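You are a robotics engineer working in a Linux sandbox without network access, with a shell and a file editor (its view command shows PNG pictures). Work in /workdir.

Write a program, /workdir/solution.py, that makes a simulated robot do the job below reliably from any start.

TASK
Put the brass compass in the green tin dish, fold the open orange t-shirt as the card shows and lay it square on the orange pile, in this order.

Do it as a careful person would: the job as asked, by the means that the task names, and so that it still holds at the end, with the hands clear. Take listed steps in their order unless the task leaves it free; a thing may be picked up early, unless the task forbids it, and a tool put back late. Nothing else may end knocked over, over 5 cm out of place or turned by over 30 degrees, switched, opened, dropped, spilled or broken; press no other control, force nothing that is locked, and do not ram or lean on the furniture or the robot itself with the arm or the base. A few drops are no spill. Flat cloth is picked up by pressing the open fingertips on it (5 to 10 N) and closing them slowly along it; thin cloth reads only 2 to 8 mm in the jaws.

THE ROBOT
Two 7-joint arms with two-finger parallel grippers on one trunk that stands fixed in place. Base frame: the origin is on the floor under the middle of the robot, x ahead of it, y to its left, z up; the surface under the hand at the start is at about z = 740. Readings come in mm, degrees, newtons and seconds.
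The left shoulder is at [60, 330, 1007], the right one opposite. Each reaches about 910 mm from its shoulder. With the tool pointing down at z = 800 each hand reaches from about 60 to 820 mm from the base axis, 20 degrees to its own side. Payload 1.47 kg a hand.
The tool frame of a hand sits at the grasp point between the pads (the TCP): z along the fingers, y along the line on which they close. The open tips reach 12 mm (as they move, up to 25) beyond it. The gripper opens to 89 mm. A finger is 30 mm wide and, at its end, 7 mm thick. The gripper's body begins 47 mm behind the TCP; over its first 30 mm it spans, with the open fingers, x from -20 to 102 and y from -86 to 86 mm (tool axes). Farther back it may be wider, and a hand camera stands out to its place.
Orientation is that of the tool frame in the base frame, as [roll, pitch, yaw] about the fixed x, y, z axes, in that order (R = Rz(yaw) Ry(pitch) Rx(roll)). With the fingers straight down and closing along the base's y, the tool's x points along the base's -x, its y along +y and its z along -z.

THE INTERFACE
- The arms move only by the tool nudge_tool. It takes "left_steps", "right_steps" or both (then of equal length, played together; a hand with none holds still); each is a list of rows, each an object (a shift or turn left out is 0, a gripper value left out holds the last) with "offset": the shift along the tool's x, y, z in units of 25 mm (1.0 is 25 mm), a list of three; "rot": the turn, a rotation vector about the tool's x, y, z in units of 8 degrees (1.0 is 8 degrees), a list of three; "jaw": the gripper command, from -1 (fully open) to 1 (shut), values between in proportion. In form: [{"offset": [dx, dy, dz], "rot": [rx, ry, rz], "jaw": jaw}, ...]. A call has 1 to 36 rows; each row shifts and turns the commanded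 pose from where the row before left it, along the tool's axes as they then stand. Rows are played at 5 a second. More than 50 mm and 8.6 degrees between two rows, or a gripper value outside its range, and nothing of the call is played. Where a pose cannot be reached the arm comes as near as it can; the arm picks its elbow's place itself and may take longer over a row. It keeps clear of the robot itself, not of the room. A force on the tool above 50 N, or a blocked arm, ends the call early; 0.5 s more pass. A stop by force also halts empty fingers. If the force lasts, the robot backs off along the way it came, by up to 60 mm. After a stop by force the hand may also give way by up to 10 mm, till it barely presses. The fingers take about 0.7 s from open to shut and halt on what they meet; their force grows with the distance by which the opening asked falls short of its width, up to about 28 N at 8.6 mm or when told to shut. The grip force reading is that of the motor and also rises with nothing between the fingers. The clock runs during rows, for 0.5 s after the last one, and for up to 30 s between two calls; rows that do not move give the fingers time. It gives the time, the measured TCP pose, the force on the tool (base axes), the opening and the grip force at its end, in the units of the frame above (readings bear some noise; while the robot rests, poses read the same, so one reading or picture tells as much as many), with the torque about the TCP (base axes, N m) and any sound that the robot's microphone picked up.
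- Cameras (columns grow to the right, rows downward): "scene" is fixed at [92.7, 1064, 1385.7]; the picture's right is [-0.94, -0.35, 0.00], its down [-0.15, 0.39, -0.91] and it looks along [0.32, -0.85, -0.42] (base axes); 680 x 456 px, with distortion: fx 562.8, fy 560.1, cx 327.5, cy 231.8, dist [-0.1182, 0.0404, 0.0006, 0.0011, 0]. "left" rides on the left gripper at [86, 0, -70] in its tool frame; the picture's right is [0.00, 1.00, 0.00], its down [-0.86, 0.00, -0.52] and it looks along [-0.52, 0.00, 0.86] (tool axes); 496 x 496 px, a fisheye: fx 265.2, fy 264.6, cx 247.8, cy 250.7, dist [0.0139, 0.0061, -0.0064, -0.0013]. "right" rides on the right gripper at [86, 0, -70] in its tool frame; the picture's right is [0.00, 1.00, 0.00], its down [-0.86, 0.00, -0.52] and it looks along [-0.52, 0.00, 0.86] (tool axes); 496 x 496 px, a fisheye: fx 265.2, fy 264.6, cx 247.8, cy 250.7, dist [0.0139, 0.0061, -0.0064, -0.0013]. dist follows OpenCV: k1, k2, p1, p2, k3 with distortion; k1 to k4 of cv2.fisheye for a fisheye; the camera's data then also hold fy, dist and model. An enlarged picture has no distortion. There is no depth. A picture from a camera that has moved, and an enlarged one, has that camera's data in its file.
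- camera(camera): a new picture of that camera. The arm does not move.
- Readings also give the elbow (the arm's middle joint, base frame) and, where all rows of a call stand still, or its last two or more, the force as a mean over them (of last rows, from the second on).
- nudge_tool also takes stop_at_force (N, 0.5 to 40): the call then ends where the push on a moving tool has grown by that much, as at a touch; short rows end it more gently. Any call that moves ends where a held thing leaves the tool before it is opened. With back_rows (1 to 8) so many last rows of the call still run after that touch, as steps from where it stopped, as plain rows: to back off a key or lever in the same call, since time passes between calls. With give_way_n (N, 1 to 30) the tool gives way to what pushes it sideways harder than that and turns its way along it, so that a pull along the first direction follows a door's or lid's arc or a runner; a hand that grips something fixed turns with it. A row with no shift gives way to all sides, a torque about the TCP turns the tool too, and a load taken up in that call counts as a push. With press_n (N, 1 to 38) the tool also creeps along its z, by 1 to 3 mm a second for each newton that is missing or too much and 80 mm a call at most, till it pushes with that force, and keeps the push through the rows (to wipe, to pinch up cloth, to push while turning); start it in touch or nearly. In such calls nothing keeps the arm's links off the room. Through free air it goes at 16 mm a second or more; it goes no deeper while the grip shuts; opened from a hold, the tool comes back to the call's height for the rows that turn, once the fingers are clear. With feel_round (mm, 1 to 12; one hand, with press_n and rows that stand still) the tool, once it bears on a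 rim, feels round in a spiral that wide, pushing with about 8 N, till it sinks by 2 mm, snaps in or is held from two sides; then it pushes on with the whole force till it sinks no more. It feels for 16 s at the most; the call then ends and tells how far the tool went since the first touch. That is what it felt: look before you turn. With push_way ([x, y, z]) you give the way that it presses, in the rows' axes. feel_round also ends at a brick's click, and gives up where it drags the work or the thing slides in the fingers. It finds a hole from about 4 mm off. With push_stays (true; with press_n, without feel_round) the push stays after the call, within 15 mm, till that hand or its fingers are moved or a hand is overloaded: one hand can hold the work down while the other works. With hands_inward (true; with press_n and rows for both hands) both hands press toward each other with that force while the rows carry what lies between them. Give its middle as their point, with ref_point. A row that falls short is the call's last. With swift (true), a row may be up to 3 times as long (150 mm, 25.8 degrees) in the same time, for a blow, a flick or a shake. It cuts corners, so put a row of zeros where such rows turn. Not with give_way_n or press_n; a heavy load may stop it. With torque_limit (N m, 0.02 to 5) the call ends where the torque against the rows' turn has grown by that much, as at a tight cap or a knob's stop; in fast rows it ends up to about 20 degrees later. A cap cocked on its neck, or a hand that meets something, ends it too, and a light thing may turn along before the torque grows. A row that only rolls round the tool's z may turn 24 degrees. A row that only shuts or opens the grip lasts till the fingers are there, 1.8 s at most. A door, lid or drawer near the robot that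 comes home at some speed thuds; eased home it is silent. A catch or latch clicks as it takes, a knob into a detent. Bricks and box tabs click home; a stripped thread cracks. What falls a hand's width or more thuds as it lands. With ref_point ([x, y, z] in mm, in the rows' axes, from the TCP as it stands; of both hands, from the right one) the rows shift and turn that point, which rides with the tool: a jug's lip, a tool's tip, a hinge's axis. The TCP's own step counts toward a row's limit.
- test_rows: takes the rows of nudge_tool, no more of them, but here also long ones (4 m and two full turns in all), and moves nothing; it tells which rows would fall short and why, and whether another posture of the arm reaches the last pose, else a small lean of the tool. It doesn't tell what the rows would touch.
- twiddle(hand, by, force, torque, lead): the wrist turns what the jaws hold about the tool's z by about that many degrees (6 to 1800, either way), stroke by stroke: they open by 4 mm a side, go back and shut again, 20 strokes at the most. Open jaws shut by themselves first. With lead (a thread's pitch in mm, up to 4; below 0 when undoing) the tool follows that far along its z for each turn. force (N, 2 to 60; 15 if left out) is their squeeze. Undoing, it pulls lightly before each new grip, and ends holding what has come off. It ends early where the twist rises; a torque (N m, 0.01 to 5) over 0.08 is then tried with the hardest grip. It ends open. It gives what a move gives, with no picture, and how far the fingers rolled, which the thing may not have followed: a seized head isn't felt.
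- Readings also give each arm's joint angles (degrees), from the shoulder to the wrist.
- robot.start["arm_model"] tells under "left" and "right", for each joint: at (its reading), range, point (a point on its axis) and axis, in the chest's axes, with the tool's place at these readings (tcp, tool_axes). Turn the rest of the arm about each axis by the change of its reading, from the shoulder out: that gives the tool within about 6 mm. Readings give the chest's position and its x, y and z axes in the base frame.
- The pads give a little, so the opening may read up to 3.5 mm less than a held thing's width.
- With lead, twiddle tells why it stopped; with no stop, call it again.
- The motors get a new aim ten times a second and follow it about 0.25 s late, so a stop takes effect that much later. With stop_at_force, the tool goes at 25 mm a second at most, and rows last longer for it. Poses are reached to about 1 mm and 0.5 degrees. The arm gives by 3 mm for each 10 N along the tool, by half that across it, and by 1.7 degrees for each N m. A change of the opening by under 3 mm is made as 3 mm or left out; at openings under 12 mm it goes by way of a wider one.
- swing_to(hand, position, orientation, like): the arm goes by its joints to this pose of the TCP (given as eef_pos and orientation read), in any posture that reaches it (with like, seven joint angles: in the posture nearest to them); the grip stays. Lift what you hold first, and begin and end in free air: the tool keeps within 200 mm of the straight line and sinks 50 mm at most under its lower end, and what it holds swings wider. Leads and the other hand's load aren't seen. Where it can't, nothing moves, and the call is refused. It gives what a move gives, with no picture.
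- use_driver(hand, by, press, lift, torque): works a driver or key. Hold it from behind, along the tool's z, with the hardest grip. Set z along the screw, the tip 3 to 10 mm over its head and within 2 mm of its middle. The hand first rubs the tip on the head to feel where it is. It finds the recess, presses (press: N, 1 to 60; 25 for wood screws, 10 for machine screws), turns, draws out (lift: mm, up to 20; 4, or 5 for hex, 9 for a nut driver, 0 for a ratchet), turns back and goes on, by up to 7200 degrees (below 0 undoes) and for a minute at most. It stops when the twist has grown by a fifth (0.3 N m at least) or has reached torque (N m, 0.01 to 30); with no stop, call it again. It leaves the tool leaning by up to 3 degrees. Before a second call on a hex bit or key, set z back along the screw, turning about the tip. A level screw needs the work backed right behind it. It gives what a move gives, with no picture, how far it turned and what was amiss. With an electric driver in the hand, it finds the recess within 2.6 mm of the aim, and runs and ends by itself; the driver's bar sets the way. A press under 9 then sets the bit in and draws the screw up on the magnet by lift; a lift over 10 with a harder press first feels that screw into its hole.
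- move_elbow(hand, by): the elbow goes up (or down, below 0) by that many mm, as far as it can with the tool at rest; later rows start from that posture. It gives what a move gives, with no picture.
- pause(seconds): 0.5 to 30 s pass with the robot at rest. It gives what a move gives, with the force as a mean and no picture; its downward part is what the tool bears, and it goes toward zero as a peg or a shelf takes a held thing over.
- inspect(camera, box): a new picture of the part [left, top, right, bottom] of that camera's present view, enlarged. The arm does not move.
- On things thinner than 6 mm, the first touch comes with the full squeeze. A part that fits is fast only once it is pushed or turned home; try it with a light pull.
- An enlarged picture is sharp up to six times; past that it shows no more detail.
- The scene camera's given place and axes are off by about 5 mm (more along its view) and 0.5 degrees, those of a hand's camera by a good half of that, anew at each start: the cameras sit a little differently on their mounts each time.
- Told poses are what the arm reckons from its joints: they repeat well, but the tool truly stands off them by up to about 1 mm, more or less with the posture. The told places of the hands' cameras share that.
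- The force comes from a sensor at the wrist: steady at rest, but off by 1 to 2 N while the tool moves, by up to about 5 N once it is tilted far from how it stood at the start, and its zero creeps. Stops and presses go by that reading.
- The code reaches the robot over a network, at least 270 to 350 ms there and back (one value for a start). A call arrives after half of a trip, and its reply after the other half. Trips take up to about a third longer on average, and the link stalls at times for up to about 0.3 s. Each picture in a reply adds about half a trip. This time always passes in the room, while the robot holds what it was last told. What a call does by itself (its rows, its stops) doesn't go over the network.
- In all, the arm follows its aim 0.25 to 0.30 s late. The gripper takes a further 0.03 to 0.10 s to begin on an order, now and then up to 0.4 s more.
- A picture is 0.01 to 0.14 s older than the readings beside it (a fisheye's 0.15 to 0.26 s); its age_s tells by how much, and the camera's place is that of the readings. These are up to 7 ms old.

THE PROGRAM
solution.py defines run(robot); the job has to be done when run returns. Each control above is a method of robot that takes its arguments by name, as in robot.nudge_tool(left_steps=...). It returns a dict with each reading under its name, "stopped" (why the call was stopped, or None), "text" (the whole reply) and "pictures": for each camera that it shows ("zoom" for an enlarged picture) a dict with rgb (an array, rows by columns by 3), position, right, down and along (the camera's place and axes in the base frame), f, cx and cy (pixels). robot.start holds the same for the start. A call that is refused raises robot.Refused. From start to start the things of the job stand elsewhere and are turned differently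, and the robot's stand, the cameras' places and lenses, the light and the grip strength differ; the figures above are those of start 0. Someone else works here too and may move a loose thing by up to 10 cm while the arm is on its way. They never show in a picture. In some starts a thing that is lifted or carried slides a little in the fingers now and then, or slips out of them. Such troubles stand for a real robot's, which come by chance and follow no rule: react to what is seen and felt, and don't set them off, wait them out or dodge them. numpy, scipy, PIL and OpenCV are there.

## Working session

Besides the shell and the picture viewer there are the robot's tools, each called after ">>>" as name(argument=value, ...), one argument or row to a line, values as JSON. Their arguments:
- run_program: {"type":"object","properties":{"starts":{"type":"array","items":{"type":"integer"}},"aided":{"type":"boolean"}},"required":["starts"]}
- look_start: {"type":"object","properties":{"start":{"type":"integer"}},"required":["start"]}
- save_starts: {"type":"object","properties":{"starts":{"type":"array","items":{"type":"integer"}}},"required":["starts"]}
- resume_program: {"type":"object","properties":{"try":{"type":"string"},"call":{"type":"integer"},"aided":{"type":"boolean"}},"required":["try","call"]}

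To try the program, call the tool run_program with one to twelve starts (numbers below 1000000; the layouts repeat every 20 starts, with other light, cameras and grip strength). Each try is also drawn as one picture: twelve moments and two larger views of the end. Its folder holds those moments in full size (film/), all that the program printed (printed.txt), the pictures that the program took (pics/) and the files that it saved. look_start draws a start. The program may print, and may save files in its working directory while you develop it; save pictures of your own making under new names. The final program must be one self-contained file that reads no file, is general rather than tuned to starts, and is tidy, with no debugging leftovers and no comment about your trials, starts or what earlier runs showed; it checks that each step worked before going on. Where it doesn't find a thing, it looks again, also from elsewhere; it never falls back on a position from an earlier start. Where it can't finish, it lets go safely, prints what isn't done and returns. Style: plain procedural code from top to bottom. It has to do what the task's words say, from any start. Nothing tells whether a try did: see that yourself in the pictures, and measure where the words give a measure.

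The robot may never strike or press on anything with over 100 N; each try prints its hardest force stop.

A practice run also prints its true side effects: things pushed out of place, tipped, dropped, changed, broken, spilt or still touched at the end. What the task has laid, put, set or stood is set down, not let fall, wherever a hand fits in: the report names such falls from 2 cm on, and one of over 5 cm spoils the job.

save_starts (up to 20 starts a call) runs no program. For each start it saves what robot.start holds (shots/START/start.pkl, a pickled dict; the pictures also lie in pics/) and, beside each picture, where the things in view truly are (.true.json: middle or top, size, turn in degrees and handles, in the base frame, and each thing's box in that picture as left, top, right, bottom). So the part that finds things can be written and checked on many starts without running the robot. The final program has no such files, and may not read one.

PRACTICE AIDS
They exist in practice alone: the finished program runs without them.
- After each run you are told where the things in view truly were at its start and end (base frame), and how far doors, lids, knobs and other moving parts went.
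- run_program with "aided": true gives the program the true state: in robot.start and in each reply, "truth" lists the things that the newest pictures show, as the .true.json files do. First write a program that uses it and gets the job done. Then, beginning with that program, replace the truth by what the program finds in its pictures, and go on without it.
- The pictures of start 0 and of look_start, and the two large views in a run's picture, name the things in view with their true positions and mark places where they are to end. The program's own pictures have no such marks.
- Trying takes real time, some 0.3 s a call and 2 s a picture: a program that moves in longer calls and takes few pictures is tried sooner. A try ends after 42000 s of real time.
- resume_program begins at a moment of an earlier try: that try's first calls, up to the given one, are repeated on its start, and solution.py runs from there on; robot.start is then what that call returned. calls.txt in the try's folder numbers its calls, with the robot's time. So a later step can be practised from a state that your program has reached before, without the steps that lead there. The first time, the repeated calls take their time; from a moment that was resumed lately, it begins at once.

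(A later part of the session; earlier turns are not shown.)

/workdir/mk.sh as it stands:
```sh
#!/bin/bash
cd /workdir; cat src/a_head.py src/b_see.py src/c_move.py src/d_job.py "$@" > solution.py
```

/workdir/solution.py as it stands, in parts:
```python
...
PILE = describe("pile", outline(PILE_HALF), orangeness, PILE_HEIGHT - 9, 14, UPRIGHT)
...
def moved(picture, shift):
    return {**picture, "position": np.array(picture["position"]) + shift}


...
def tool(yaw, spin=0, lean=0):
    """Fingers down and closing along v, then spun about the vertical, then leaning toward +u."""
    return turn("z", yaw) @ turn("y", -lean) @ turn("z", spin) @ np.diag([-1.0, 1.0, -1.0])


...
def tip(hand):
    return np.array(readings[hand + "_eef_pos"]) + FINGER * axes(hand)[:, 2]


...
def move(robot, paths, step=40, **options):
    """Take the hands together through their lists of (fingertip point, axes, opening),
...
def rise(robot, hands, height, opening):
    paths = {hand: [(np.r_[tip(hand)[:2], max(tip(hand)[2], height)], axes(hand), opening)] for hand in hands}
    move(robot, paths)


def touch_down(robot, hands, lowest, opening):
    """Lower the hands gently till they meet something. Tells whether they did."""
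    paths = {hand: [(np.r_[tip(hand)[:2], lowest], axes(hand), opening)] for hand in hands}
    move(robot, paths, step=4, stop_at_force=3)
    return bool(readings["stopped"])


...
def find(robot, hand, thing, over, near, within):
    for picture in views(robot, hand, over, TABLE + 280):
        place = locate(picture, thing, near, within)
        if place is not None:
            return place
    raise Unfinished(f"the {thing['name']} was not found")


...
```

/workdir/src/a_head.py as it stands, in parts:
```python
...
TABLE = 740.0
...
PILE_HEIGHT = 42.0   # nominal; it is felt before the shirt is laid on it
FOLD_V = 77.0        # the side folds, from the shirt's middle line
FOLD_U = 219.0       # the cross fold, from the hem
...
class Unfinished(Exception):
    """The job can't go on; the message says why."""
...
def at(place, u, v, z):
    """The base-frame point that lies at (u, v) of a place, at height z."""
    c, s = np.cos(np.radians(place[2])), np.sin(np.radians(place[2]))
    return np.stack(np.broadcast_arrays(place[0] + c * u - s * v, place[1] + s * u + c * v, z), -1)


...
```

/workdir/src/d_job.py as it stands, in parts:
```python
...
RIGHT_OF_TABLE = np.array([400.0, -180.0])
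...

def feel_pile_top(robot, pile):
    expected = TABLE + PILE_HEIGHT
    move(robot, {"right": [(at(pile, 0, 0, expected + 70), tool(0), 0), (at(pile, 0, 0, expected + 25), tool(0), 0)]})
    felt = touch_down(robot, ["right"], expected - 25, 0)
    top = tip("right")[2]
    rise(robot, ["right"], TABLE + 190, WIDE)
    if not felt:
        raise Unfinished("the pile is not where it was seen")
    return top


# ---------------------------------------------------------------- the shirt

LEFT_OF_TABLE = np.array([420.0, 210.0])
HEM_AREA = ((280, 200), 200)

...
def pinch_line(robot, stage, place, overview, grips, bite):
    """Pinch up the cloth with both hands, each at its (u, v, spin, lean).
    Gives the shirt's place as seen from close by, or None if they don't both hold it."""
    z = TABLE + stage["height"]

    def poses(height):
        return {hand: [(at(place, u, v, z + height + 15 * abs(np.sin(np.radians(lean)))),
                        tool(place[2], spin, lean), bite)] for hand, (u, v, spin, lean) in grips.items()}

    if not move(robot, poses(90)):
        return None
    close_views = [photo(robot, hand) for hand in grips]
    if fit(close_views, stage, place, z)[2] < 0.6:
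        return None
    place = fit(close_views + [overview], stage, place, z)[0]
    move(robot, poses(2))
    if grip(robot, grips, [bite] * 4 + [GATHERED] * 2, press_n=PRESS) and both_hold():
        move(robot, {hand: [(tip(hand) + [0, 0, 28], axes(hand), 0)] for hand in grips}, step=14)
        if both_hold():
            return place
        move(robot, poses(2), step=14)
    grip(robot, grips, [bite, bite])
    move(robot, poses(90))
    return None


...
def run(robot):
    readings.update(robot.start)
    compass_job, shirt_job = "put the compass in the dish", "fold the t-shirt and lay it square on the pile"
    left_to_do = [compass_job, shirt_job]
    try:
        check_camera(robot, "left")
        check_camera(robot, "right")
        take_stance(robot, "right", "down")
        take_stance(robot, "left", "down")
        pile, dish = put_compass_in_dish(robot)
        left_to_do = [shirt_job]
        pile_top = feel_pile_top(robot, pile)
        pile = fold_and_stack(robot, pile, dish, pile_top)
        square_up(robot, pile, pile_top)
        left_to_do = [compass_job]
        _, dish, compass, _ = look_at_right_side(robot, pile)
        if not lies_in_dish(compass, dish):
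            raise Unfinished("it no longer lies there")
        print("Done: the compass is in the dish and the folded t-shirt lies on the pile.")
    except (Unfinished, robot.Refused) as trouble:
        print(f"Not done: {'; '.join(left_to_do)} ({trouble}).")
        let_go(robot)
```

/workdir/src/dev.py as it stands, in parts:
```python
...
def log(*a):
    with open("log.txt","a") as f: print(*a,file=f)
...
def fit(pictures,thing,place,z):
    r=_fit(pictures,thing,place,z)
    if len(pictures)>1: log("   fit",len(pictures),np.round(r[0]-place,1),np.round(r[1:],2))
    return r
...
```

```bash
cd /workdir && cut -c1-200 runs/040_start283/log.txt | sed -n 18,140p
```

```text
11 run/put_compass_in_dish/move t=26.9 real=94 | l [ 450  110 1065] [ 180    0 -180] F[0 0 0] gap 88.8 g 0 | r [ 400 -180 1045] [ 180    0 -180] F[0 0 0] gap 88.8 g 0
12 look_at_right_side/views/photo camera {'camera': 'right'}
   locate pile [ 450.6 -242.1    1.3]
   locate dish [ 682.2 -306.2   -3. ]
13 put_compass_in_dish/pick_compass/move t=30.9 real=107 | l [ 449  110 1065] [-180    0  180] F[0 0 0] gap 88.8 g 0 | r [ 446 -239  882] [180   0 180] F[0 0 0] gap 88.8 g 0
14 put_compass_in_dish/pick_compass/photo camera {'camera': 'right'}
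15 put_compass_in_dish/pick_compass/move t=33.4 real=116 | l [ 449  110 1065] [-180    0  180] F[0 0 0] gap 88.8 g 0 | r [ 448 -238  834] [-180    0  180] F[0 0 0] gap 74.0 g 0
16 pick_compass/touch_down/move t=35.6 real=122 | l [ 449  110 1065] [-180    0  180] F[0 0 0] gap 88.8 g 0 | r [ 449 -238  809] [-180    0  180] F[0 0 0] gap 74.0 g 0
17 put_compass_in_dish/pick_compass/grip t=37.6 real=130 | l [ 449  110 1065] [-180    0  180] F[0 0 0] gap 88.8 g 0 | r [ 449 -238  809] [-180    0 -180] F[0 0 0] gap 48.5 g 28
18 place_compass/rise/move t=38.6 real=136 | l [ 450  110 1065] [-180    0  180] F[0 0 0] gap 88.8 g 0 | r [ 448 -238  817] [-180    0 -180] F[ 0  0 -1] gap 48.5 g 28
19 put_compass_in_dish/place_compass/move t=40.9 real=143 | l [ 449  110 1065] [-180    0  180] F[0 0 0] gap 88.8 g 0 | r [ 682 -307  817] [180   0 177] F[ 0  0 -1] gap 48.5 g 28
20 put_compass_in_dish/place_compass/photo camera {'camera': 'left'}
   locate dish [ 683.2 -299.9   -1.5]
21 put_compass_in_dish/place_compass/move t=43.2 real=154 | l [ 449  110 1065] [-180    0  180] F[0 0 0] gap 88.8 g 0 | r [ 682 -307  800] [180   0 177] F[ 0  0 -1] gap 48.5 g 28
22 place_compass/touch_down/move t=46.0 real=163 | l [ 449  110 1065] [-180    0  180] F[0 0 0] gap 88.8 g 0 | r [ 683 -307  772] [180   0 177] F[0 0 0] gap 48.5 g 28 stopped in row 9 (right hand): th
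23 put_compass_in_dish/place_compass/grip t=48.2 real=169 | l [ 449  110 1065] [-180    0  180] F[0 0 0] gap 88.8 g 0 | r [ 682 -307  771] [180   0 177] F[0 0 0] gap 62.5 g 0
24 place_compass/rise/move t=50.0 real=173 | l [ 449  110 1065] [-180    0  180] F[0 0 0] gap 88.8 g 0 | r [ 682 -306  906] [180   0 177] F[0 0 1] gap 62.5 g 0
25 run/put_compass_in_dish/move t=52.8 real=180 | l [ 450  110 1065] [-180    0  180] F[0 0 0] gap 88.8 g 0 | r [ 401 -178 1046] [-180    0  180] F[0 0 0] gap 88.8 g 0
26 look_at_right_side/views/photo camera {'camera': 'right'}
   locate pile [ 450.8 -241.8    1.3]
   locate dish [ 681.1 -305.8   -2.5]
27 run/feel_pile_top/move t=56.4 real=191 | l [ 450  110 1065] [-180    0  180] F[0 0 0] gap 88.8 g 0 | r [ 451 -242  832] [-180    0 -180] F[0 0 0] gap 0.0 g 23
28 feel_pile_top/touch_down/move t=59.0 real=200 | l [ 450  110 1065] [-180    0  180] F[0 0 0] gap 88.8 g 0 | r [ 451 -242  806] [-180    0 -180] F[0 0 0] gap 0.0 g 22 stopped in row 9 (right hand): 
29 feel_pile_top/rise/move t=60.7 real=207 | l [ 450  110 1065] [-180    0  180] F[0 0 0] gap 88.8 g 0 | r [ 450 -242  954] [-180    0 -180] F[0 0 0] gap 88.5 g 0
30 fold_and_stack/fold_sides/take_stance t=65.7 real=221 | l [ 450  110 1065] [-180    0  180] F[0 0 0] gap 88.8 g 0 | r [ 350 -140  975] [-180    0    0] F[0 0 0] gap 88.5 g 0
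31 look_at_shirt/views/move t=67.1 real=227 | l [ 420  210 1080] [-180    0  180] F[0 0 0] gap 88.8 g 0 | r [ 350 -140  975] [180   0   0] F[0 0 0] gap 88.5 g 0
32 look_at_shirt/views/photo camera {'camera': 'left'}
   locate open t-shirt [324.9 123.3   6.5]
33 fold_side/pinch_line/move t=71.4 real=240 | l [729  98 861] [ 180    9 -174] F[0 0 0] gap 34.0 g 0 | r [353  51 858] [-180    0    6] F[0 0 0] gap 33.5 g 0
34 fold_side/pinch_line/photo camera {'camera': 'left'}
35 fold_side/pinch_line/photo camera {'camera': 'right'}
   fit 2 [ 1.8 -2.7  0.1] [0.64 0.98]
   fit 3 [ 0.2 -1.   0.1] [1.61 0.99]
36 fold_side/pinch_line/move t=74.6 real=287 | l [730  97 772] [ 180    9 -173] F[0 0 0] gap 34.0 g 0 | r [354  50 770] [-180    0    6] F[0 0 0] gap 33.5 g 0
37 fold_side/pinch_line/grip t=78.2 real=467 | l [733  97 769] [-180    9 -173] F[-1  1  7] gap 3.2 g 28 | r [355  52 767] [-180    0    7] F[0 0 7] gap 4.8 g 6
38 fold_side/pinch_line/move t=80.2 real=656 | l [730  97 790] [-180    9 -173] F[0 0 0] gap 3.2 g 28 | r [354  50 791] [-180    0    7] F[0 0 0] gap 3.5 g 28
39 fold_sides/fold_side/move t=83.4 real=985 | l [704 251 938] [-180    9 -173] F[0 0 0] gap 3.2 g 28 | r [325 203 938] [-180    0    7] F[0 0 0] gap 3.5 g 27
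40 fold_sides/fold_side/move t=86.9 real=1344 | l [726  78 791] [-180    9 -173] F[-1  0  0] gap 3.2 g 27 | r [344  29 793] [-180    0    7] F[1 1 0] gap 3.5 g 28
41 fold_sides/fold_side/move t=88.2 real=1470 | l [726  62 779] [-180    9 -173] F[0 0 0] gap 3.2 g 27 | r [347  14 779] [180   0   6] F[0 0 0] gap 3.5 g 28
42 fold_sides/fold_side/move t=90.5 real=1564 | l [730  27 780] [-180    9 -173] F[0 0 0] gap 16.0 g 0 | r [351 -21 780] [-180    0    7] F[0 0 0] gap 15.5 g 0
43 fold_sides/fold_side/move t=91.7 real=1588 | l [730  29 857] [-180    9 -173] F[ 0  0 -1] gap 34.0 g 0 | r [351 -21 858] [180   0   7] F[0 0 0] gap 33.5 g 0
44 fold_sides/fold_side/move t=94.8 real=1597 | l [ 419  210 1079] [-180    0 -180] F[0 0 0] gap 88.5 g 0 | r [ 351 -139  975] [-180    0    0] F[0 0 0] gap 88.8 g 0
45 look_at_shirt/views/photo camera {'camera': 'left'}
   locate open t-shirt None
   locate half-folded t-shirt [318.9  69.3   7.1]
46 fold_side/pinch_line/move t=99.2 real=1611 | l [705 198 862] [ 180    6 -173] F[0 0 0] gap 33.5 g 0 | r [330 146 859] [180   0   7] F[0 0 0] gap 34.0 g 0
47 fold_side/pinch_line/photo camera {'camera': 'left'}
48 fold_side/pinch_line/photo camera {'camera': 'right'}
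   fit 2 [ 3.9 -3.4  0.8] [0.83 0.94]
   fit 3 [ 1.6 -1.2  0.3] [1.79 0.96]
49 fold_side/pinch_line/move t=101.8 real=1636 | l [706 197 773] [-180    6 -173] F[0 0 0] gap 33.5 g 0 | r [330 146 772] [180   0   7] F[0 0 0] gap 34.0 g 0
50 fold_side/pinch_line/grip t=105.2 real=1768 | l [710 197 768] [-180    6 -173] F[-2  0  8] gap 4.5 g 6 | r [332 146 767] [-180    0    7] F[1 0 6] gap 4.8 g 7
51 fold_side/pinch_line/move t=106.4 real=1826 | l [707 198 790] [-180    6 -173] F[0 0 0] gap 3.5 g 28 | r [331 145 791] [-180    0    8] F[0 0 0] gap 4.0 g 28
52 fold_sides/fold_side/move t=110.0 real=1970 | l [729  62 903] [-180    6 -172] F[-1  0  0] gap 3.5 g 28 | r [348   8 903] [-180    0    7] F[0 0 0] gap 4.0 g 28
53 fold_sides/fold_side/move t=113.3 real=2148 | l [709 202 779] [-180    6 -173] F[-1  0  0] gap 3.5 g 28 | r [329 147 779] [180   0   8] F[0 0 0] gap 4.0 g 28
54 fold_sides/fold_side/move t=115.5 real=2245 | l [703 234 781] [ 180    6 -173] F[0 0 0] gap 15.5 g 0 | r [325 182 781] [180   0   8] F[0 0 0] gap 16.0 g 0
55 fold_sides/fold_side/move t=116.8 real=2270 | l [704 235 856] [-180    6 -173] F[0 0 0] gap 33.5 g 0 | r [324 180 857] [-180    0    8] F[ 0  0 -1] gap 34.0 g 0
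56 fold_sides/fold_side/move t=119.8 real=2281 | l [ 420  209 1080] [ 180    0 -180] F[0 1 0] gap 88.8 g 0 | r [ 349 -140  975] [-180    0    0] F[0 0 0] gap 88.5 g 0
57 look_at_shirt/views/photo camera {'camera': 'left'}
   locate open t-shirt None
   locate half-folded t-shirt None
   locate t-shirt with its sides in [321.1  87.1   6.9]
58 run/fold_and_stack/take_stance t=123.6 real=2295 | l [ 420  209 1079] [ 180    0 -180] F[0 0 0] gap 88.8 g 0 | r [450 -80 945] [180   0 -90] F[0 0 0] gap 88.5 g 0
59 find/views/move t=125.4 real=2301 | l [ 420  209 1079] [ 180    0 -180] F[0 0 0] gap 88.8 g 0 | r [ 388 -158 1046] [180   0 -90] F[0 0 0] gap 88.5 g 0
60 find/views/photo camera {'camera': 'right'}
   locate pile [ 450.  -242.3    1.6]
61 fold_and_stack/fold_onto_pile/take_stance t=132.1 real=2325 | l [480 300 945] [-180    0   90] F[0 0 0] gap 88.8 g 0 | r [ 388 -157 1045] [180   0 -90] F[0 0 0] gap 88.5 g 0
62 fold_onto_pile/pinch_line/move t=135.3 real=2336 | l [532 174 864] [180   0  97] F[0 0 0] gap 50.0 g 0 | r [546  52 864] [-180    0  -83] F[0 0 0] gap 49.5 g 0
63 fold_onto_pile/pinch_line/photo camera {'camera': 'left'}
64 fold_onto_pile/pinch_line/photo camera {'camera': 'right'}
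   fit 2 [-3.8  1.6 -0.4] [1.79 0.88]
   fit 3 [-2.2 -0.1 -0.1] [2.79 0.92]
65 fold_onto_pile/pinch_line/move t=137.8 real=2361 | l [530 174 776] [180   0  97] F[0 0 0] gap 50.0 g 0 | r [544  53 777] [-180    0  -83] F[0 0 1] gap 49.5 g 0
66 fold_onto_pile/pinch_line/grip t=141.5 real=2599 | l [531 173 770] [180   0  97] F[0 0 6] gap 7.5 g 18 | r [545  54 769] [-180    0  -83] F[0 0 6] gap 6.5 g 13
67 fold_onto_pile/pinch_line/move t=143.5 real=2720 | l [529 174 795] [-180    0   97] F[0 0 0] gap 7.5 g 18 | r [544  53 790] [-180    0  -83] F[0 0 0] gap 5.2 g 28
68 fold_onto_pile/carry/move t=146.7 real=2912 | l [ 528  174 1022] [180   0  97] F[0 0 0] gap 7.5 g 18 | r [ 544   50 1021] [180   0 -83] F[ 0  0 -1] gap 5.2 g 28
69 fold_onto_pile/carry/move t=151.0 real=3149 | l [ 590  -96 1019] [159   0  92] F[0 0 0] gap 7.2 g 18 | r [ 591 -222 1019] [-159    0  -89] F[-1  0 -1] gap 5.2 g 28
70 fold_onto_pile/carry/move t=152.9 real=3255 | l [ 609 -180 1005] [152   0  89] F[0 0 1] gap 7.2 g 18 | r [ 607 -307 1003] [-153    0  -91] F[-1  0 -1] gap 5.2 g 27
71 fold_and_stack/fold_onto_pile/photo camera {'camera': 'right'}
   locate pile None
72 fold_onto_pile/carry/move t=157.7 real=3521 | l [ 435 -180  883] [178   0  90] F[0 0 0] gap 7.2 g 17 | r [ 435 -305  884] [-178    0  -90] F[0 0 0] gap 5.2 g 28
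73 fold_onto_pile/carry/move t=159.7 real=3611 | l [ 366 -179  824] [180   0  89] F[0 0 1] gap 7.2 g 17 | r [ 364 -305  824] [-180    0  -91] F[0 0 0] gap 5.2 g 28
74 fold_onto_pile/carry/move t=162.1 real=3692 | l [ 328 -178  828] [180   0  89] F[0 0 0] gap 24.5 g 0 | r [ 328 -304  826] [180   0 -90] F[0 0 0] gap 24.5 g 0
75 fold_onto_pile/carry/move t=164.4 real=3725 | l [ 450 -180  985] [-180    0   90] F[0 0 0] gap 24.5 g 0 | r [ 450 -305  985] [180   0 -91] F[0 0 0] gap 24.5 g 0
76 fold_and_stack/rise/move t=166.0 real=3728 | l [ 452 -179  985] [-180    0   90] F[0 0 0] gap 88.8 g 0 | r [ 450 -305  986] [180   0 -91] F[0 0 0] gap 88.8 g 0
77 run/fold_and_stack/take_stance t=173.2 real=3743 | l [ 420  200 1080] [180   0 180] F[0 0 0] gap 88.8 g 0 | r [ 450 -305  986] [180   0 -91] F[0 0 0] gap 88.8 g 0
78 run/fold_and_stack/take_stance t=179.2 real=3767 | l [ 420  200 1080] [180   0 180] F[0 0 0] gap 88.8 g 0 | r [ 401 -180 1045] [ 180    0 -180] F[0 0 0] gap 88.8 g 0
79 look_at_stack/views/move t=180.7 real=3772 | l [ 420  200 1080] [180   0 180] F[0 0 0] gap 88.8 g 0 | r [ 450 -243 1066] [180   0 180] F[0 0 0] gap 88.8 g 0
80 views/photo/photo camera {'camera': 'right'}
81 square_up/look_at_stack/snap inspect {'camera': 'scene', 'box': [241, 183, 480, 329]}
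   SHOT 0 top 815.0 corners [[101.0, 29.0], [103.0, -51.0], [51.0, 49.0], [27.0, -21.0]] neck [98.  3.]
   SIDES [[2.0, 11.0], [1.0, 4.0], [0.0, 5.0], [-2.0, 9.0]] [-40.30030644   6.87640449]
   PILE 450.0 -242.3 1.6 780.5
82 square_up/pat_shoulders_in/move t=185.7 real=3788 | l [523 -59 802] [ 180    0 -178] F[0 0 0] gap 88.8 g 0 | r [ 534 -423  803] [-180    0 -178] F[0 0 0] gap 88.8 g 0
83 square_up/pat_shoulders_in/move t=189.9 real=3834 | l [525 -75 801] [-180    0 -178] F[0 0 0] gap 88.8 g 0 | r [ 533 -405  801] [-180    0 -178] F[0 0 0] gap 88.8 g 0
84 pat_shoulders_in/rise/move t=191.4 real=3837 | l [524 -75 915] [ 180    0 -178] F[0 0 0] gap 88.8 g 0 | r [ 533 -405  915] [-180    0 -178] F[0 0 0] gap 88.8 g 0
85 square_up/pat_shoulders_in/take_stance t=193.4 real=3841 | l [ 420  200 1081] [ 180    0 -180] F[0 0 0] gap 88.8 g 0 | r [ 533 -405  916] [-180    0 -178] F[0 0 0] gap 88.8 g 0
86 look_at_stack/views/move t=195.5 real=3845 | l [ 420  199 1080] [ 180    0 -180] F[0 0 0] gap 88.8 g 0 | r [ 451 -244 1065] [ 180    0 -179] F[0 0 0] gap 88.8 g 0
87 views/photo/photo camera {'camera': 'right'}
88 square_up/look_at_stack/snap inspect {'camera': 'scene', 'box': [241, 183, 480, 329]}
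   SHOT 1 top 815.0 corners [[101.0, 29.0], [103.0, -51.0], [51.0, 49.0], [26.0, -21.0]] neck [98.  2.]
   SIDES [[2.0, 10.0], [2.0, 4.0], [-2.0, 0.0], [-2.0, 10.0]] [-45.26936027   5.40572391]
   PILE 450.0 -242.3 1.6 780.5
89 look_at_right_side/views/move t=198.0 real=3855 | l [ 420  199 1080] [ 180    0 -180] F[0 0 0] gap 88.8 g 0 | r [ 400 -180 1045] [ 180    0 -179] F[0 0 0] gap 88.8 g 0
90 look_at_right_side/views/photo camera {'camera': 'right'}
   locate dish [ 680.4 -305.9   -2.6]
```

```bash
cd /workdir && for d in runs/040_*; do grep -A1 "fold_and_stack/fold_onto_pile/photo" $d/log.txt | grep locate | tr '\n' ' '; grep -A1 "find/views/photo" $d/log.txt | grep locate; done; python - <<'E'
p='src/d_job.py'; s=open(p).read()
old=s[s.index('def feel_pile_top(robot, pile):'):s.index('# ---------------------------------------------------------------- the shirt')]
new='''def feel_pile_top(robot, pile):
    """The pile's place, and the height of its top."""
    expected = TABLE + PILE_HEIGHT
    for _ in range(3):
        move(robot, {"right": [(at(pile, 0, 0, expected + z), tool(0), 0) for z in (70, 25)]})
        felt = touch_down(robot, ["right"], expected - 25, 0)
        top, aim = tip("right")[2], pile
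        rise(robot, ["right"], TABLE + 140, 0)
        pile = find(robot, "right", PILE, RIGHT_OF_TABLE, aim, 125)
        if felt and np.linalg.norm(pile[:2] - aim[:2]) < 30:
            return pile, top
    raise Unfinished("the pile's top could not be felt")


'''
s=s.replace(old,new).replace("        pile_top = feel_pile_top(robot, pile)\n","        pile, pile_top = feel_pile_top(robot, pile)\n")
old='''    if fit(close_views, stage, place, z)[2] < 0.6:
        return None
'''
new='''    seen, _, on_edge = fit(close_views, stage, place, z)
    if on_edge < 0.6 or np.linalg.norm(seen[:2] - place[:2]) > 11:
        return None
'''
assert old in s; s=s.replace(old,new)
s=s.replace('''Gives the shirt's place as seen from close by, or None if they don't both hold it."""''','''Gives the shirt's place as seen from close by, or None if it has moved or they don't both hold it."""''')
open(p,'w').write(s)
p='src/a_head.py'; s=open(p).read()
s=s.replace("FOLD_V = 77.0 ","FOLD_V = 75.0 "); open(p,'w').write(s)
E
cat > exp/m1.py <<'E'

# ---- experiment: pretend that a thing was moved right after it had been seen
def once(name,when,change):
    f=globals()[name]; n=[0]
    def g(*a):
        r=f(*a); n[0]+=1
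        if n[0]==when: r=change(r); log("   FAKE",name)
        return r
    globals()[name]=g
def stop(*a): raise Unfinished("dev stop")
def variant(robot,k):
    global fold_and_stack
    D=lambda x,y,n=3:np.r_[x,y,np.zeros(n-2)]
    shirt=lambda d:(lambda r:(r[0],r[1]+d,moved(r[2],d)))
    if k==0: once("look_at_right_side",1,lambda r:(r[0],r[1],r[2]+D(-50,80,4),r[3])); fold_and_stack=stop
    if k==1: once("look_at_right_side",1,lambda r:(r[0],r[1]+D(20,95),r[2],r[3])); fold_and_stack=stop
    if k==2: once("look_at_right_side",1,lambda r:(r[0],r[1]+D(0,-30),r[2],r[3])); fold_and_stack=stop
    if k==3: once("look_at_right_side",1,lambda r:(r[0]+D(-40,85),r[1],r[2]+D(-40,85,4),r[3])); fold_and_stack=stop
    if k==4: once("put_compass_in_dish",1,lambda r:(r[0]+D(0,-100),r[1])); fold_and_stack=stop
    if k==5: once("look_at_shirt",1,shirt(D(-30,90))); once("look_at_shirt",3,shirt(D(10,-14))); once("look_at_shirt",5,shirt(D(50,40)))
    if k==6: once("look_at_shirt",1,shirt(D(14,10))); once("find",2,lambda r:r+D(10,-90))
    if k==7: once("find",2,lambda r:r+D(-60,70))
    if k==8: once("find",2,lambda r:r+D(25,25))
    log("VARIANT",k)
E
./mk.sh src/dev.py exp/m1.py && python -m py_compile solution.py
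```

```text
   locate pile [ 371.3 -174.6  -15.8]    locate pile [ 366.1 -173.8  -15.6]
   locate pile [ 430.6 -122.5  -20.1]    locate pile [ 426.1 -121.1  -20.1]
   locate pile [ 357.4 -270.6   -0. ]    locate pile [ 349.6 -271.7    0.7]
   locate pile [ 362.2 -148.9    5.8]    locate pile [ 356.9 -146.5    6.9]
   locate pile [ 401.2 -225.9    3.2]    locate pile [ 394.9 -223.8    3.5]
   locate pile [ 353.  -153.3    2.9]    locate pile [ 345.  -152.     3.9]
   locate pile [ 432.9 -198.7   -5.8]    locate pile [ 429.  -201.3   -6.1]
   locate pile [ 388.8 -156.5   10.7]    locate pile [ 384.9 -158.2   10.3]
   locate pile [ 421.  -122.9    7.2]    locate pile [ 416.2 -122.2    7. ]
   locate pile [ 365.7 -209.6    7.3]    locate pile [ 359.1 -211.1    8.4]
   locate pile [ 437.4 -263.8   22.2]    locate pile [ 429.3 -266.7   22.5]
   locate pile None    locate pile [ 450.  -242.3    1.6]
```

>>> run_program(
  starts=[300,301,302,303,304,305,306,307,308],
  aided=true,
)

```text
start 300: the program ran to its end; ended at 70 s after 35 calls; force stops 0; side effects: none; picture: runs/041_start300/film.png
truly, at the start (base frame, mm): brass compass middle [410.0, -119.0, 791.0], turned -60.0 degrees; compass dish top [671.0, -208.0, 744.0], turned -109.0 degrees; orange t-shirt middle [503.0, 269.0, 742.0], its own corners (two of the hem, then the upper outer ends) [[253.0, 406.0, 742.0], [293.0, 76.0, 742.0], [647.0, 32.0, 743.0], [587.0, 533.0, 743.0]], the middle of its top edge [704.0, 293.0, 742.0], 100% lying open; folded orange t-shirt middle [415.0, -124.0, 771.0], turned -84.0 degrees; folded orange t-shirt middle [427.0, -115.0, 750.0], turned -86.0 degrees; green tin dish middle [671.0, -208.0, 750.0], turned -109.0 degrees
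truly, at the end (base frame, mm): brass compass middle [671.0, -208.0, 753.0], turned -79.0 degrees; compass dish top [671.0, -208.0, 744.0], turned -109.0 degrees; orange t-shirt middle [503.0, 269.0, 742.0], its own corners (two of the hem, then the upper outer ends) [[253.0, 406.0, 742.0], [293.0, 76.0, 742.0], [647.0, 32.0, 743.0], [587.0, 533.0, 743.0]], the middle of its top edge [704.0, 293.0, 742.0], 100% lying open; folded orange t-shirt middle [415.0, -124.0, 771.0], turned -84.0 degrees; folded orange t-shirt middle [427.0, -115.0, 750.0], turned -86.0 degrees; green tin dish middle [671.0, -208.0, 750.0], turned -109.0 degrees
Not done: fold the t-shirt and lay it square on the pile (dev stop).

start 301: the program ran to its end; ended at 68 s after 35 calls; force stops 0; side effects: none; picture: runs/041_start301/film.png
truly, at the start (base frame, mm): brass compass middle [354.0, -209.0, 791.0], turned -58.0 degrees; compass dish top [596.0, -239.0, 744.0], turned -113.0 degrees; orange t-shirt middle [471.0, 166.0, 742.0], its own corners (two of the hem, then the upper outer ends) [[221.0, 303.0, 742.0], [262.0, -28.0, 742.0], [616.0, -71.0, 743.0], [554.0, 430.0, 743.0]], the middle of its top edge [672.0, 191.0, 742.0], 100% lying open; folded orange t-shirt middle [359.0, -213.0, 771.0], turned -82.0 degrees; folded orange t-shirt middle [371.0, -202.0, 750.0], turned -84.0 degrees; green tin dish middle [596.0, -239.0, 750.0], turned -113.0 degrees; folding card middle [785.0, -140.0, 873.0], turned -92.0 degrees
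truly, at the end (base frame, mm): brass compass middle [597.0, -237.0, 753.0], turned -82.0 degrees; compass dish top [596.0, -239.0, 744.0], turned -113.0 degrees; orange t-shirt middle [471.0, 166.0, 742.0], its own corners (two of the hem, then the upper outer ends) [[221.0, 303.0, 742.0], [262.0, -28.0, 742.0], [616.0, -71.0, 743.0], [554.0, 430.0, 743.0]], the middle of its top edge [672.0, 191.0, 742.0], 100% lying open; folded orange t-shirt middle [359.0, -213.0, 771.0], turned -82.0 degrees; folded orange t-shirt middle [371.0, -202.0, 750.0], turned -84.0 degrees; green tin dish middle [596.0, -239.0, 750.0], turned -113.0 degrees; folding card middle [785.0, -140.0, 873.0], turned -92.0 degrees
Not done: fold the t-shirt and lay it square on the pile (dev stop).

start 302: the program ran to its end; ended at 71 s after 35 calls; force stops 0; side effects: none; picture: runs/041_start302/film.png
truly, at the start (base frame, mm): brass compass middle [425.0, -266.0, 791.0], turned -44.0 degrees; compass dish top [649.0, -274.0, 744.0], turned -80.0 degrees; orange t-shirt middle [512.0, 180.0, 742.0], its own corners (two of the hem, then the upper outer ends) [[262.0, 317.0, 742.0], [303.0, -14.0, 742.0], [657.0, -56.0, 743.0], [595.0, 444.0, 743.0]], the middle of its top edge [713.0, 205.0, 742.0], 100% lying open; folded orange t-shirt middle [431.0, -269.0, 771.0], turned -68.0 degrees; folded orange t-shirt middle [439.0, -261.0, 750.0], turned -70.0 degrees; green tin dish middle [649.0, -274.0, 750.0], turned -80.0 degrees
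truly, at the end (base frame, mm): brass compass middle [645.0, -269.0, 753.0], turned -32.0 degrees; compass dish top [649.0, -274.0, 744.0], turned -80.0 degrees; orange t-shirt middle [512.0, 180.0, 742.0], its own corners (two of the hem, then the upper outer ends) [[262.0, 317.0, 742.0], [303.0, -14.0, 742.0], [657.0, -56.0, 743.0], [595.0, 444.0, 743.0]], the middle of its top edge [713.0, 205.0, 742.0], 100% lying open; folded orange t-shirt middle [431.0, -269.0, 771.0], turned -68.0 degrees; folded orange t-shirt middle [439.0, -261.0, 750.0], turned -70.0 degrees; green tin dish middle [649.0, -274.0, 750.0], turned -80.0 degrees
Not done: fold the t-shirt and lay it square on the pile (dev stop).

start 303: the program ran to its end; ended at 71 s after 35 calls; force stops 0; side effects: none; picture: runs/041_start303/film.png
truly, at the start (base frame, mm): brass compass middle [445.0, -240.0, 791.0], turned -65.0 degrees; compass dish top [683.0, -305.0, 744.0], turned -92.0 degrees; orange t-shirt middle [553.0, 149.0, 742.0], its own corners (two of the hem, then the upper outer ends) [[304.0, 287.0, 742.0], [343.0, -44.0, 742.0], [696.0, -88.0, 743.0], [638.0, 413.0, 743.0]], the middle of its top edge [755.0, 172.0, 742.0], 100% lying open; folded orange t-shirt middle [450.0, -244.0, 771.0], turned -88.0 degrees; folded orange t-shirt middle [460.0, -240.0, 750.0], turned -91.0 degrees; green tin dish middle [683.0, -305.0, 750.0], turned -92.0 degrees; folding card middle [889.0, -174.0, 873.0], turned -87.0 degrees
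truly, at the end (base frame, mm): brass compass middle [683.0, -304.0, 753.0], turned -66.0 degrees; compass dish top [683.0, -305.0, 744.0], turned -92.0 degrees; orange t-shirt middle [553.0, 149.0, 742.0], its own corners (two of the hem, then the upper outer ends) [[304.0, 287.0, 742.0], [343.0, -44.0, 742.0], [696.0, -88.0, 743.0], [638.0, 413.0, 743.0]], the middle of its top edge [755.0, 172.0, 742.0], 100% lying open; folded orange t-shirt middle [450.0, -244.0, 771.0], turned -88.0 degrees; folded orange t-shirt middle [460.0, -240.0, 750.0], turned -91.0 degrees; green tin dish middle [683.0, -305.0, 750.0], turned -92.0 degrees
Not done: fold the t-shirt and lay it square on the pile (dev stop).

start 304: the program ran to its end; ended at 73 s after 38 calls; force stops 0; side effects: none; picture: runs/041_start304/film.png
truly, at the start (base frame, mm): brass compass middle [378.0, -116.0, 791.0], turned -68.0 degrees; compass dish top [597.0, -225.0, 744.0], turned -96.0 degrees; orange t-shirt middle [455.0, 203.0, 742.0], its own corners (two of the hem, then the upper outer ends) [[206.0, 342.0, 742.0], [244.0, 12.0, 742.0], [597.0, -35.0, 743.0], [541.0, 466.0, 743.0]], the middle of its top edge [657.0, 226.0, 742.0], 100% lying open; folded orange t-shirt middle [383.0, -121.0, 771.0], turned -92.0 degrees; folded orange t-shirt middle [393.0, -119.0, 750.0], turned -94.0 degrees; green tin dish middle [597.0, -225.0, 750.0], turned -96.0 degrees; folding card middle [785.0, -139.0, 873.0], turned -95.0 degrees; tin of beeswax middle [450.0, 690.0, 737.0], turned 90.0 degrees
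truly, at the end (base frame, mm): brass compass middle [596.0, -223.0, 753.0], turned -72.0 degrees; compass dish top [597.0, -225.0, 744.0], turned -96.0 degrees; orange t-shirt middle [455.0, 203.0, 742.0], its own corners (two of the hem, then the upper outer ends) [[206.0, 342.0, 742.0], [244.0, 12.0, 742.0], [597.0, -35.0, 743.0], [541.0, 466.0, 743.0]], the middle of its top edge [657.0, 226.0, 742.0], 100% lying open; folded orange t-shirt middle [383.0, -120.0, 771.0], turned -92.0 degrees; folded orange t-shirt middle [393.0, -119.0, 750.0], turned -94.0 degrees; green tin dish middle [597.0, -225.0, 750.0], turned -96.0 degrees; folding card middle [785.0, -139.0, 873.0], turned -95.0 degrees
Not done: fold the t-shirt and lay it square on the pile (dev stop).

start 305: the program ran to its end; ended at 237 s after 107 calls; force stops 0; side effects: none; picture: runs/041_start305/film.png
truly, at the start (base frame, mm): brass compass middle [394.0, -259.0, 791.0], turned -60.0 degrees; compass dish top [669.0, -198.0, 744.0], turned -97.0 degrees; orange t-shirt middle [521.0, 166.0, 742.0], its own corners (two of the hem, then the upper outer ends) [[271.0, 303.0, 742.0], [312.0, -28.0, 742.0], [666.0, -71.0, 743.0], [604.0, 430.0, 743.0]], the middle of its top edge [722.0, 190.0, 742.0], 100% lying open; folded orange t-shirt middle [399.0, -263.0, 771.0], turned -83.0 degrees; green tin dish middle [669.0, -198.0, 750.0], turned -97.0 degrees; folded orange t-shirt middle [411.0, -254.0, 750.0], turned -86.0 degrees; folding card middle [851.0, -72.0, 873.0], turned -91.0 degrees
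truly, at the end (base frame, mm): brass compass middle [669.0, -197.0, 753.0], turned -66.0 degrees; compass dish top [669.0, -198.0, 744.0], turned -97.0 degrees; orange t-shirt middle [394.0, -267.0, 795.0], its own corners (two of the hem, then the upper outer ends) [[498.0, -241.0, 790.0], [506.0, -288.0, 791.0], [433.0, -288.0, 799.0], [431.0, -272.0, 800.0]], the middle of its top edge [498.0, -257.0, 794.0], 25% lying open; folded orange t-shirt middle [399.0, -263.0, 771.0], turned -83.0 degrees; folded orange t-shirt middle [411.0, -254.0, 750.0], turned -86.0 degrees; green tin dish middle [669.0, -198.0, 750.0], turned -97.0 degrees
Done: the compass is in the dish and the folded t-shirt lies on the pile.

start 306: the program ran to its end; ended at 209 s after 99 calls; force stops 0; side effects: none; picture: runs/041_start306/film.png
truly, at the start (base frame, mm): brass compass middle [380.0, -145.0, 791.0], turned -69.0 degrees; compass dish top [597.0, -192.0, 744.0], turned -101.0 degrees; orange t-shirt middle [471.0, 216.0, 742.0], its own corners (two of the hem, then the upper outer ends) [[221.0, 353.0, 742.0], [262.0, 22.0, 742.0], [616.0, -21.0, 743.0], [554.0, 480.0, 743.0]], the middle of its top edge [672.0, 241.0, 742.0], 100% lying open; folded orange t-shirt middle [384.0, -150.0, 771.0], turned -93.0 degrees; folded orange t-shirt middle [394.0, -150.0, 750.0], turned -95.0 degrees; green tin dish middle [597.0, -192.0, 750.0], turned -101.0 degrees; folding card middle [771.0, -163.0, 873.0], turned -90.0 degrees
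truly, at the end (base frame, mm): brass compass middle [596.0, -190.0, 753.0], turned -80.0 degrees; compass dish top [597.0, -192.0, 744.0], turned -101.0 degrees; orange t-shirt middle [380.0, -150.0, 795.0], its own corners (two of the hem, then the upper outer ends) [[486.0, -140.0, 792.0], [488.0, -185.0, 788.0], [435.0, -138.0, 793.0], [420.0, -162.0, 796.0]], the middle of its top edge [487.0, -150.0, 792.0], 25% lying open; folded orange t-shirt middle [384.0, -150.0, 771.0], turned -93.0 degrees; folded orange t-shirt middle [394.0, -150.0, 750.0], turned -95.0 degrees; green tin dish middle [597.0, -192.0, 750.0], turned -101.0 degrees; folding card middle [771.0, -163.0, 873.0], turned -90.0 degrees
Done: the compass is in the dish and the folded t-shirt lies on the pile.

start 307: the program ran to its end; ended at 204 s after 94 calls; force stops 0; side effects: none; picture: runs/041_start307/film.png
truly, at the start (base frame, mm): brass compass middle [398.0, -258.0, 791.0], turned -60.0 degrees; compass dish top [628.0, -244.0, 744.0], turned -96.0 degrees; orange t-shirt middle [521.0, 166.0, 742.0], its own corners (two of the hem, then the upper outer ends) [[271.0, 303.0, 742.0], [312.0, -28.0, 742.0], [666.0, -71.0, 743.0], [604.0, 431.0, 743.0]], the middle of its top edge [722.0, 191.0, 742.0], 100% lying open; folded orange t-shirt middle [403.0, -262.0, 771.0], turned -84.0 degrees; folded orange t-shirt middle [415.0, -254.0, 750.0], turned -86.0 degrees; green tin dish middle [628.0, -244.0, 750.0], turned -96.0 degrees
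truly, at the end (base frame, mm): brass compass middle [630.0, -244.0, 753.0], turned -65.0 degrees; compass dish top [628.0, -244.0, 744.0], turned -96.0 degrees; orange t-shirt middle [400.0, -259.0, 794.0], its own corners (two of the hem, then the upper outer ends) [[505.0, -236.0, 797.0], [518.0, -282.0, 789.0], [461.0, -212.0, 791.0], [455.0, -306.0, 800.0]], the middle of its top edge [499.0, -241.0, 801.0], 26% lying open; folded orange t-shirt middle [403.0, -262.0, 771.0], turned -84.0 degrees; folded orange t-shirt middle [415.0, -254.0, 750.0], turned -86.0 degrees; green tin dish middle [628.0, -244.0, 750.0], turned -96.0 degrees
Done: the compass is in the dish and the folded t-shirt lies on the pile.

start 308: the program ran to its end; ended at 187 s after 87 calls; force stops 0; side effects: none; picture: runs/041_start308/film.png
truly, at the start (base frame, mm): brass compass middle [420.0, -151.0, 791.0], turned -76.0 degrees; compass dish top [650.0, -165.0, 744.0], turned -89.0 degrees; orange t-shirt middle [521.0, 216.0, 742.0], its own corners (two of the hem, then the upper outer ends) [[271.0, 353.0, 742.0], [312.0, 22.0, 742.0], [666.0, -21.0, 743.0], [604.0, 481.0, 743.0]], the middle of its top edge [722.0, 241.0, 742.0], 100% lying open; folded orange t-shirt middle [424.0, -157.0, 771.0], turned -100.0 degrees; folded orange t-shirt middle [433.0, -159.0, 750.0], turned -102.0 degrees; green tin dish middle [650.0, -165.0, 750.0], turned -89.0 degrees; folding card middle [822.0, -98.0, 873.0], turned -90.0 degrees
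truly, at the end (base frame, mm): brass compass middle [650.0, -163.0, 753.0], turned -75.0 degrees; compass dish top [650.0, -165.0, 744.0], turned -89.0 degrees; orange t-shirt middle [421.0, -154.0, 794.0], its own corners (two of the hem, then the upper outer ends) [[532.0, -151.0, 792.0], [522.0, -192.0, 795.0], [454.0, -139.0, 804.0], [454.0, -174.0, 793.0]], the middle of its top edge [526.0, -170.0, 792.0], 26% lying open; folded orange t-shirt middle [424.0, -156.0, 771.0], turned -100.0 degrees; folded orange t-shirt middle [433.0, -159.0, 750.0], turned -102.0 degrees; green tin dish middle [650.0, -165.0, 750.0], turned -89.0 degrees
Done: the compass is in the dish and the folded t-shirt lies on the pile.
```

```bash
cd /workdir; python t29.py 41; for k in 305 306 307 308; do echo == $k; grep -E "FAKE|locate pile|REFUSED|fit 2" runs/041_start$k/log.txt | awk '{$1=$1};1' | tr '\n' ';' | cut -c1-900; echo; done
```

```text
305 5 0 med  84  86 max  86  93 | W 170 Wmax 178 Wfold 163| far 102/114 near 115/120 | out 11 | top 819.0 [[4.0, 8.0], [1.0, 3.0], [-6.0, -5.0], [-0.0, 4.0]] [-47.77808
306 6 0 med  83  84 max  94  92 | W 167 Wmax 186 Wfold 163| far 104/116 near 110/111 | out 12 | top 818.0 [[0.0, 7.0], [3.0, 5.0], [-4.0, 1.0], [-4.0, 5.0]] [-44.085327
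306 6 1 med  82  84 max  89  91 | W 166 Wmax 180 Wfold 162| far 104/116 near 110/111 | out 12 | top 818.0 [[0.0, 7.0], [2.0, 5.0], [-4.0, -2.0], [-4.0, 2.0]] [-43.16812
307 7 0 med  93  82 max 104  86 | W 176 Wmax 190 Wfold 164| far 102/114 near 114/119 | out 12 | top 823.0 [[2.0, 9.0], [6.0, 9.0], [4.0, 10.0], [-4.0, -1.0]] [-55.25696
307 7 1 med  92  82 max  98  86 | W 174 Wmax 184 Wfold 164| far 102/114 near 115/121 | out 12 | top 823.0 [[3.0, 9.0], [8.0, 10.0], [2.0, 7.0], [-4.0, -1.0]] [-55.62009
308 8 0 med  89  82 max  96  87 | W 172 Wmax 182 Wfold 164| far 106/116 near 110/111 | out 10 | top 815.0 [[0.0, 6.0], [5.0, 8.0], [-0.0, 3.0], [-4.0, -2.0]] [-53.96974
== 305
locate pile [ 400.9 -259.5 6.6];locate pile [ 401.1 -259.4 6.7];locate pile [ 400.9 -259.6 6.6];FAKE look_at_shirt;fit 2 [20. -5.9 0.6] [0.68 0.28];fit 2 [ 1.9 -2.2 0.3] [0.69 1. ];FAKE look_at_shirt;fit 2 [-8.7 11.5 0.2] [0.84 1. ];fit 2 [ 4.3 -3.3 0.7] [0.89 1. ];FAKE look_at_shirt;locate pile [ 398.6 -261.2 6.7];fit 2 [-11.4 44.3 -8.1] [1.86 0.14];locate pile [ 399.6 -260.9 6.8];fit 2 [-0.5 -0.9 0.2] [1.82 0.97];locate pile None;

== 306
locate pile [ 385.5 -150.8 -2.1];locate pile [ 385.4 -151. -2.2];locate pile [ 385. -151. -2.2];FAKE look_at_shirt;fit 2 [-10.4 -13.8 0.2] [0.68 1. ];fit 2 [ 5.3 -2.9 -0.1] [0.69 1. ];fit 2 [ 2.6 -3.4 0.5] [0.89 0.99];locate pile [ 385.1 -149.3 -2.3];FAKE find;fit 2 [-2.1 -2.6 -0. ] [1.8 0.93];locate pile [ 388.8 -150.4 -1. ];locate pile [ 388.4 -150.4 -2.5];

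== 307
locate pile [ 403.3 -258.4 6.3];locate pile [ 403.2 -258.1 6.3];locate pile [ 403.1 -258.3 6.2];fit 2 [-0.3 -2.4 0.2] [0.72 1. ];fit 2 [-1.3 -0.8 -0.6] [0.91 1. ];locate pile [ 402.5 -261. 6.4];FAKE find;fit 2 [-4.3 2.4 -0.6] [1.79 0.91];locate pile [ 407.2 -260.1 6.9];locate pile [ 411.9 -260.4 5.1];

== 308
locate pile [ 424.4 -155.2 -9.4];locate pile [ 424.6 -155.1 -9.4];locate pile [ 424.4 -155. -9.4];fit 2 [ 0.5 -2.2 0.3] [0.71 1. ];fit 2 [ 2.3 -2.4 0.6] [0.89 0.98];locate pile [ 423.6 -155.2 -9.5];FAKE find;fit 2 [-2.6 -1.5 0.4] [1.82 0.89];locate pile [ 431.5 -156.9 -9.6];locate pile [ 429.3 -156.9 -9.4];
```

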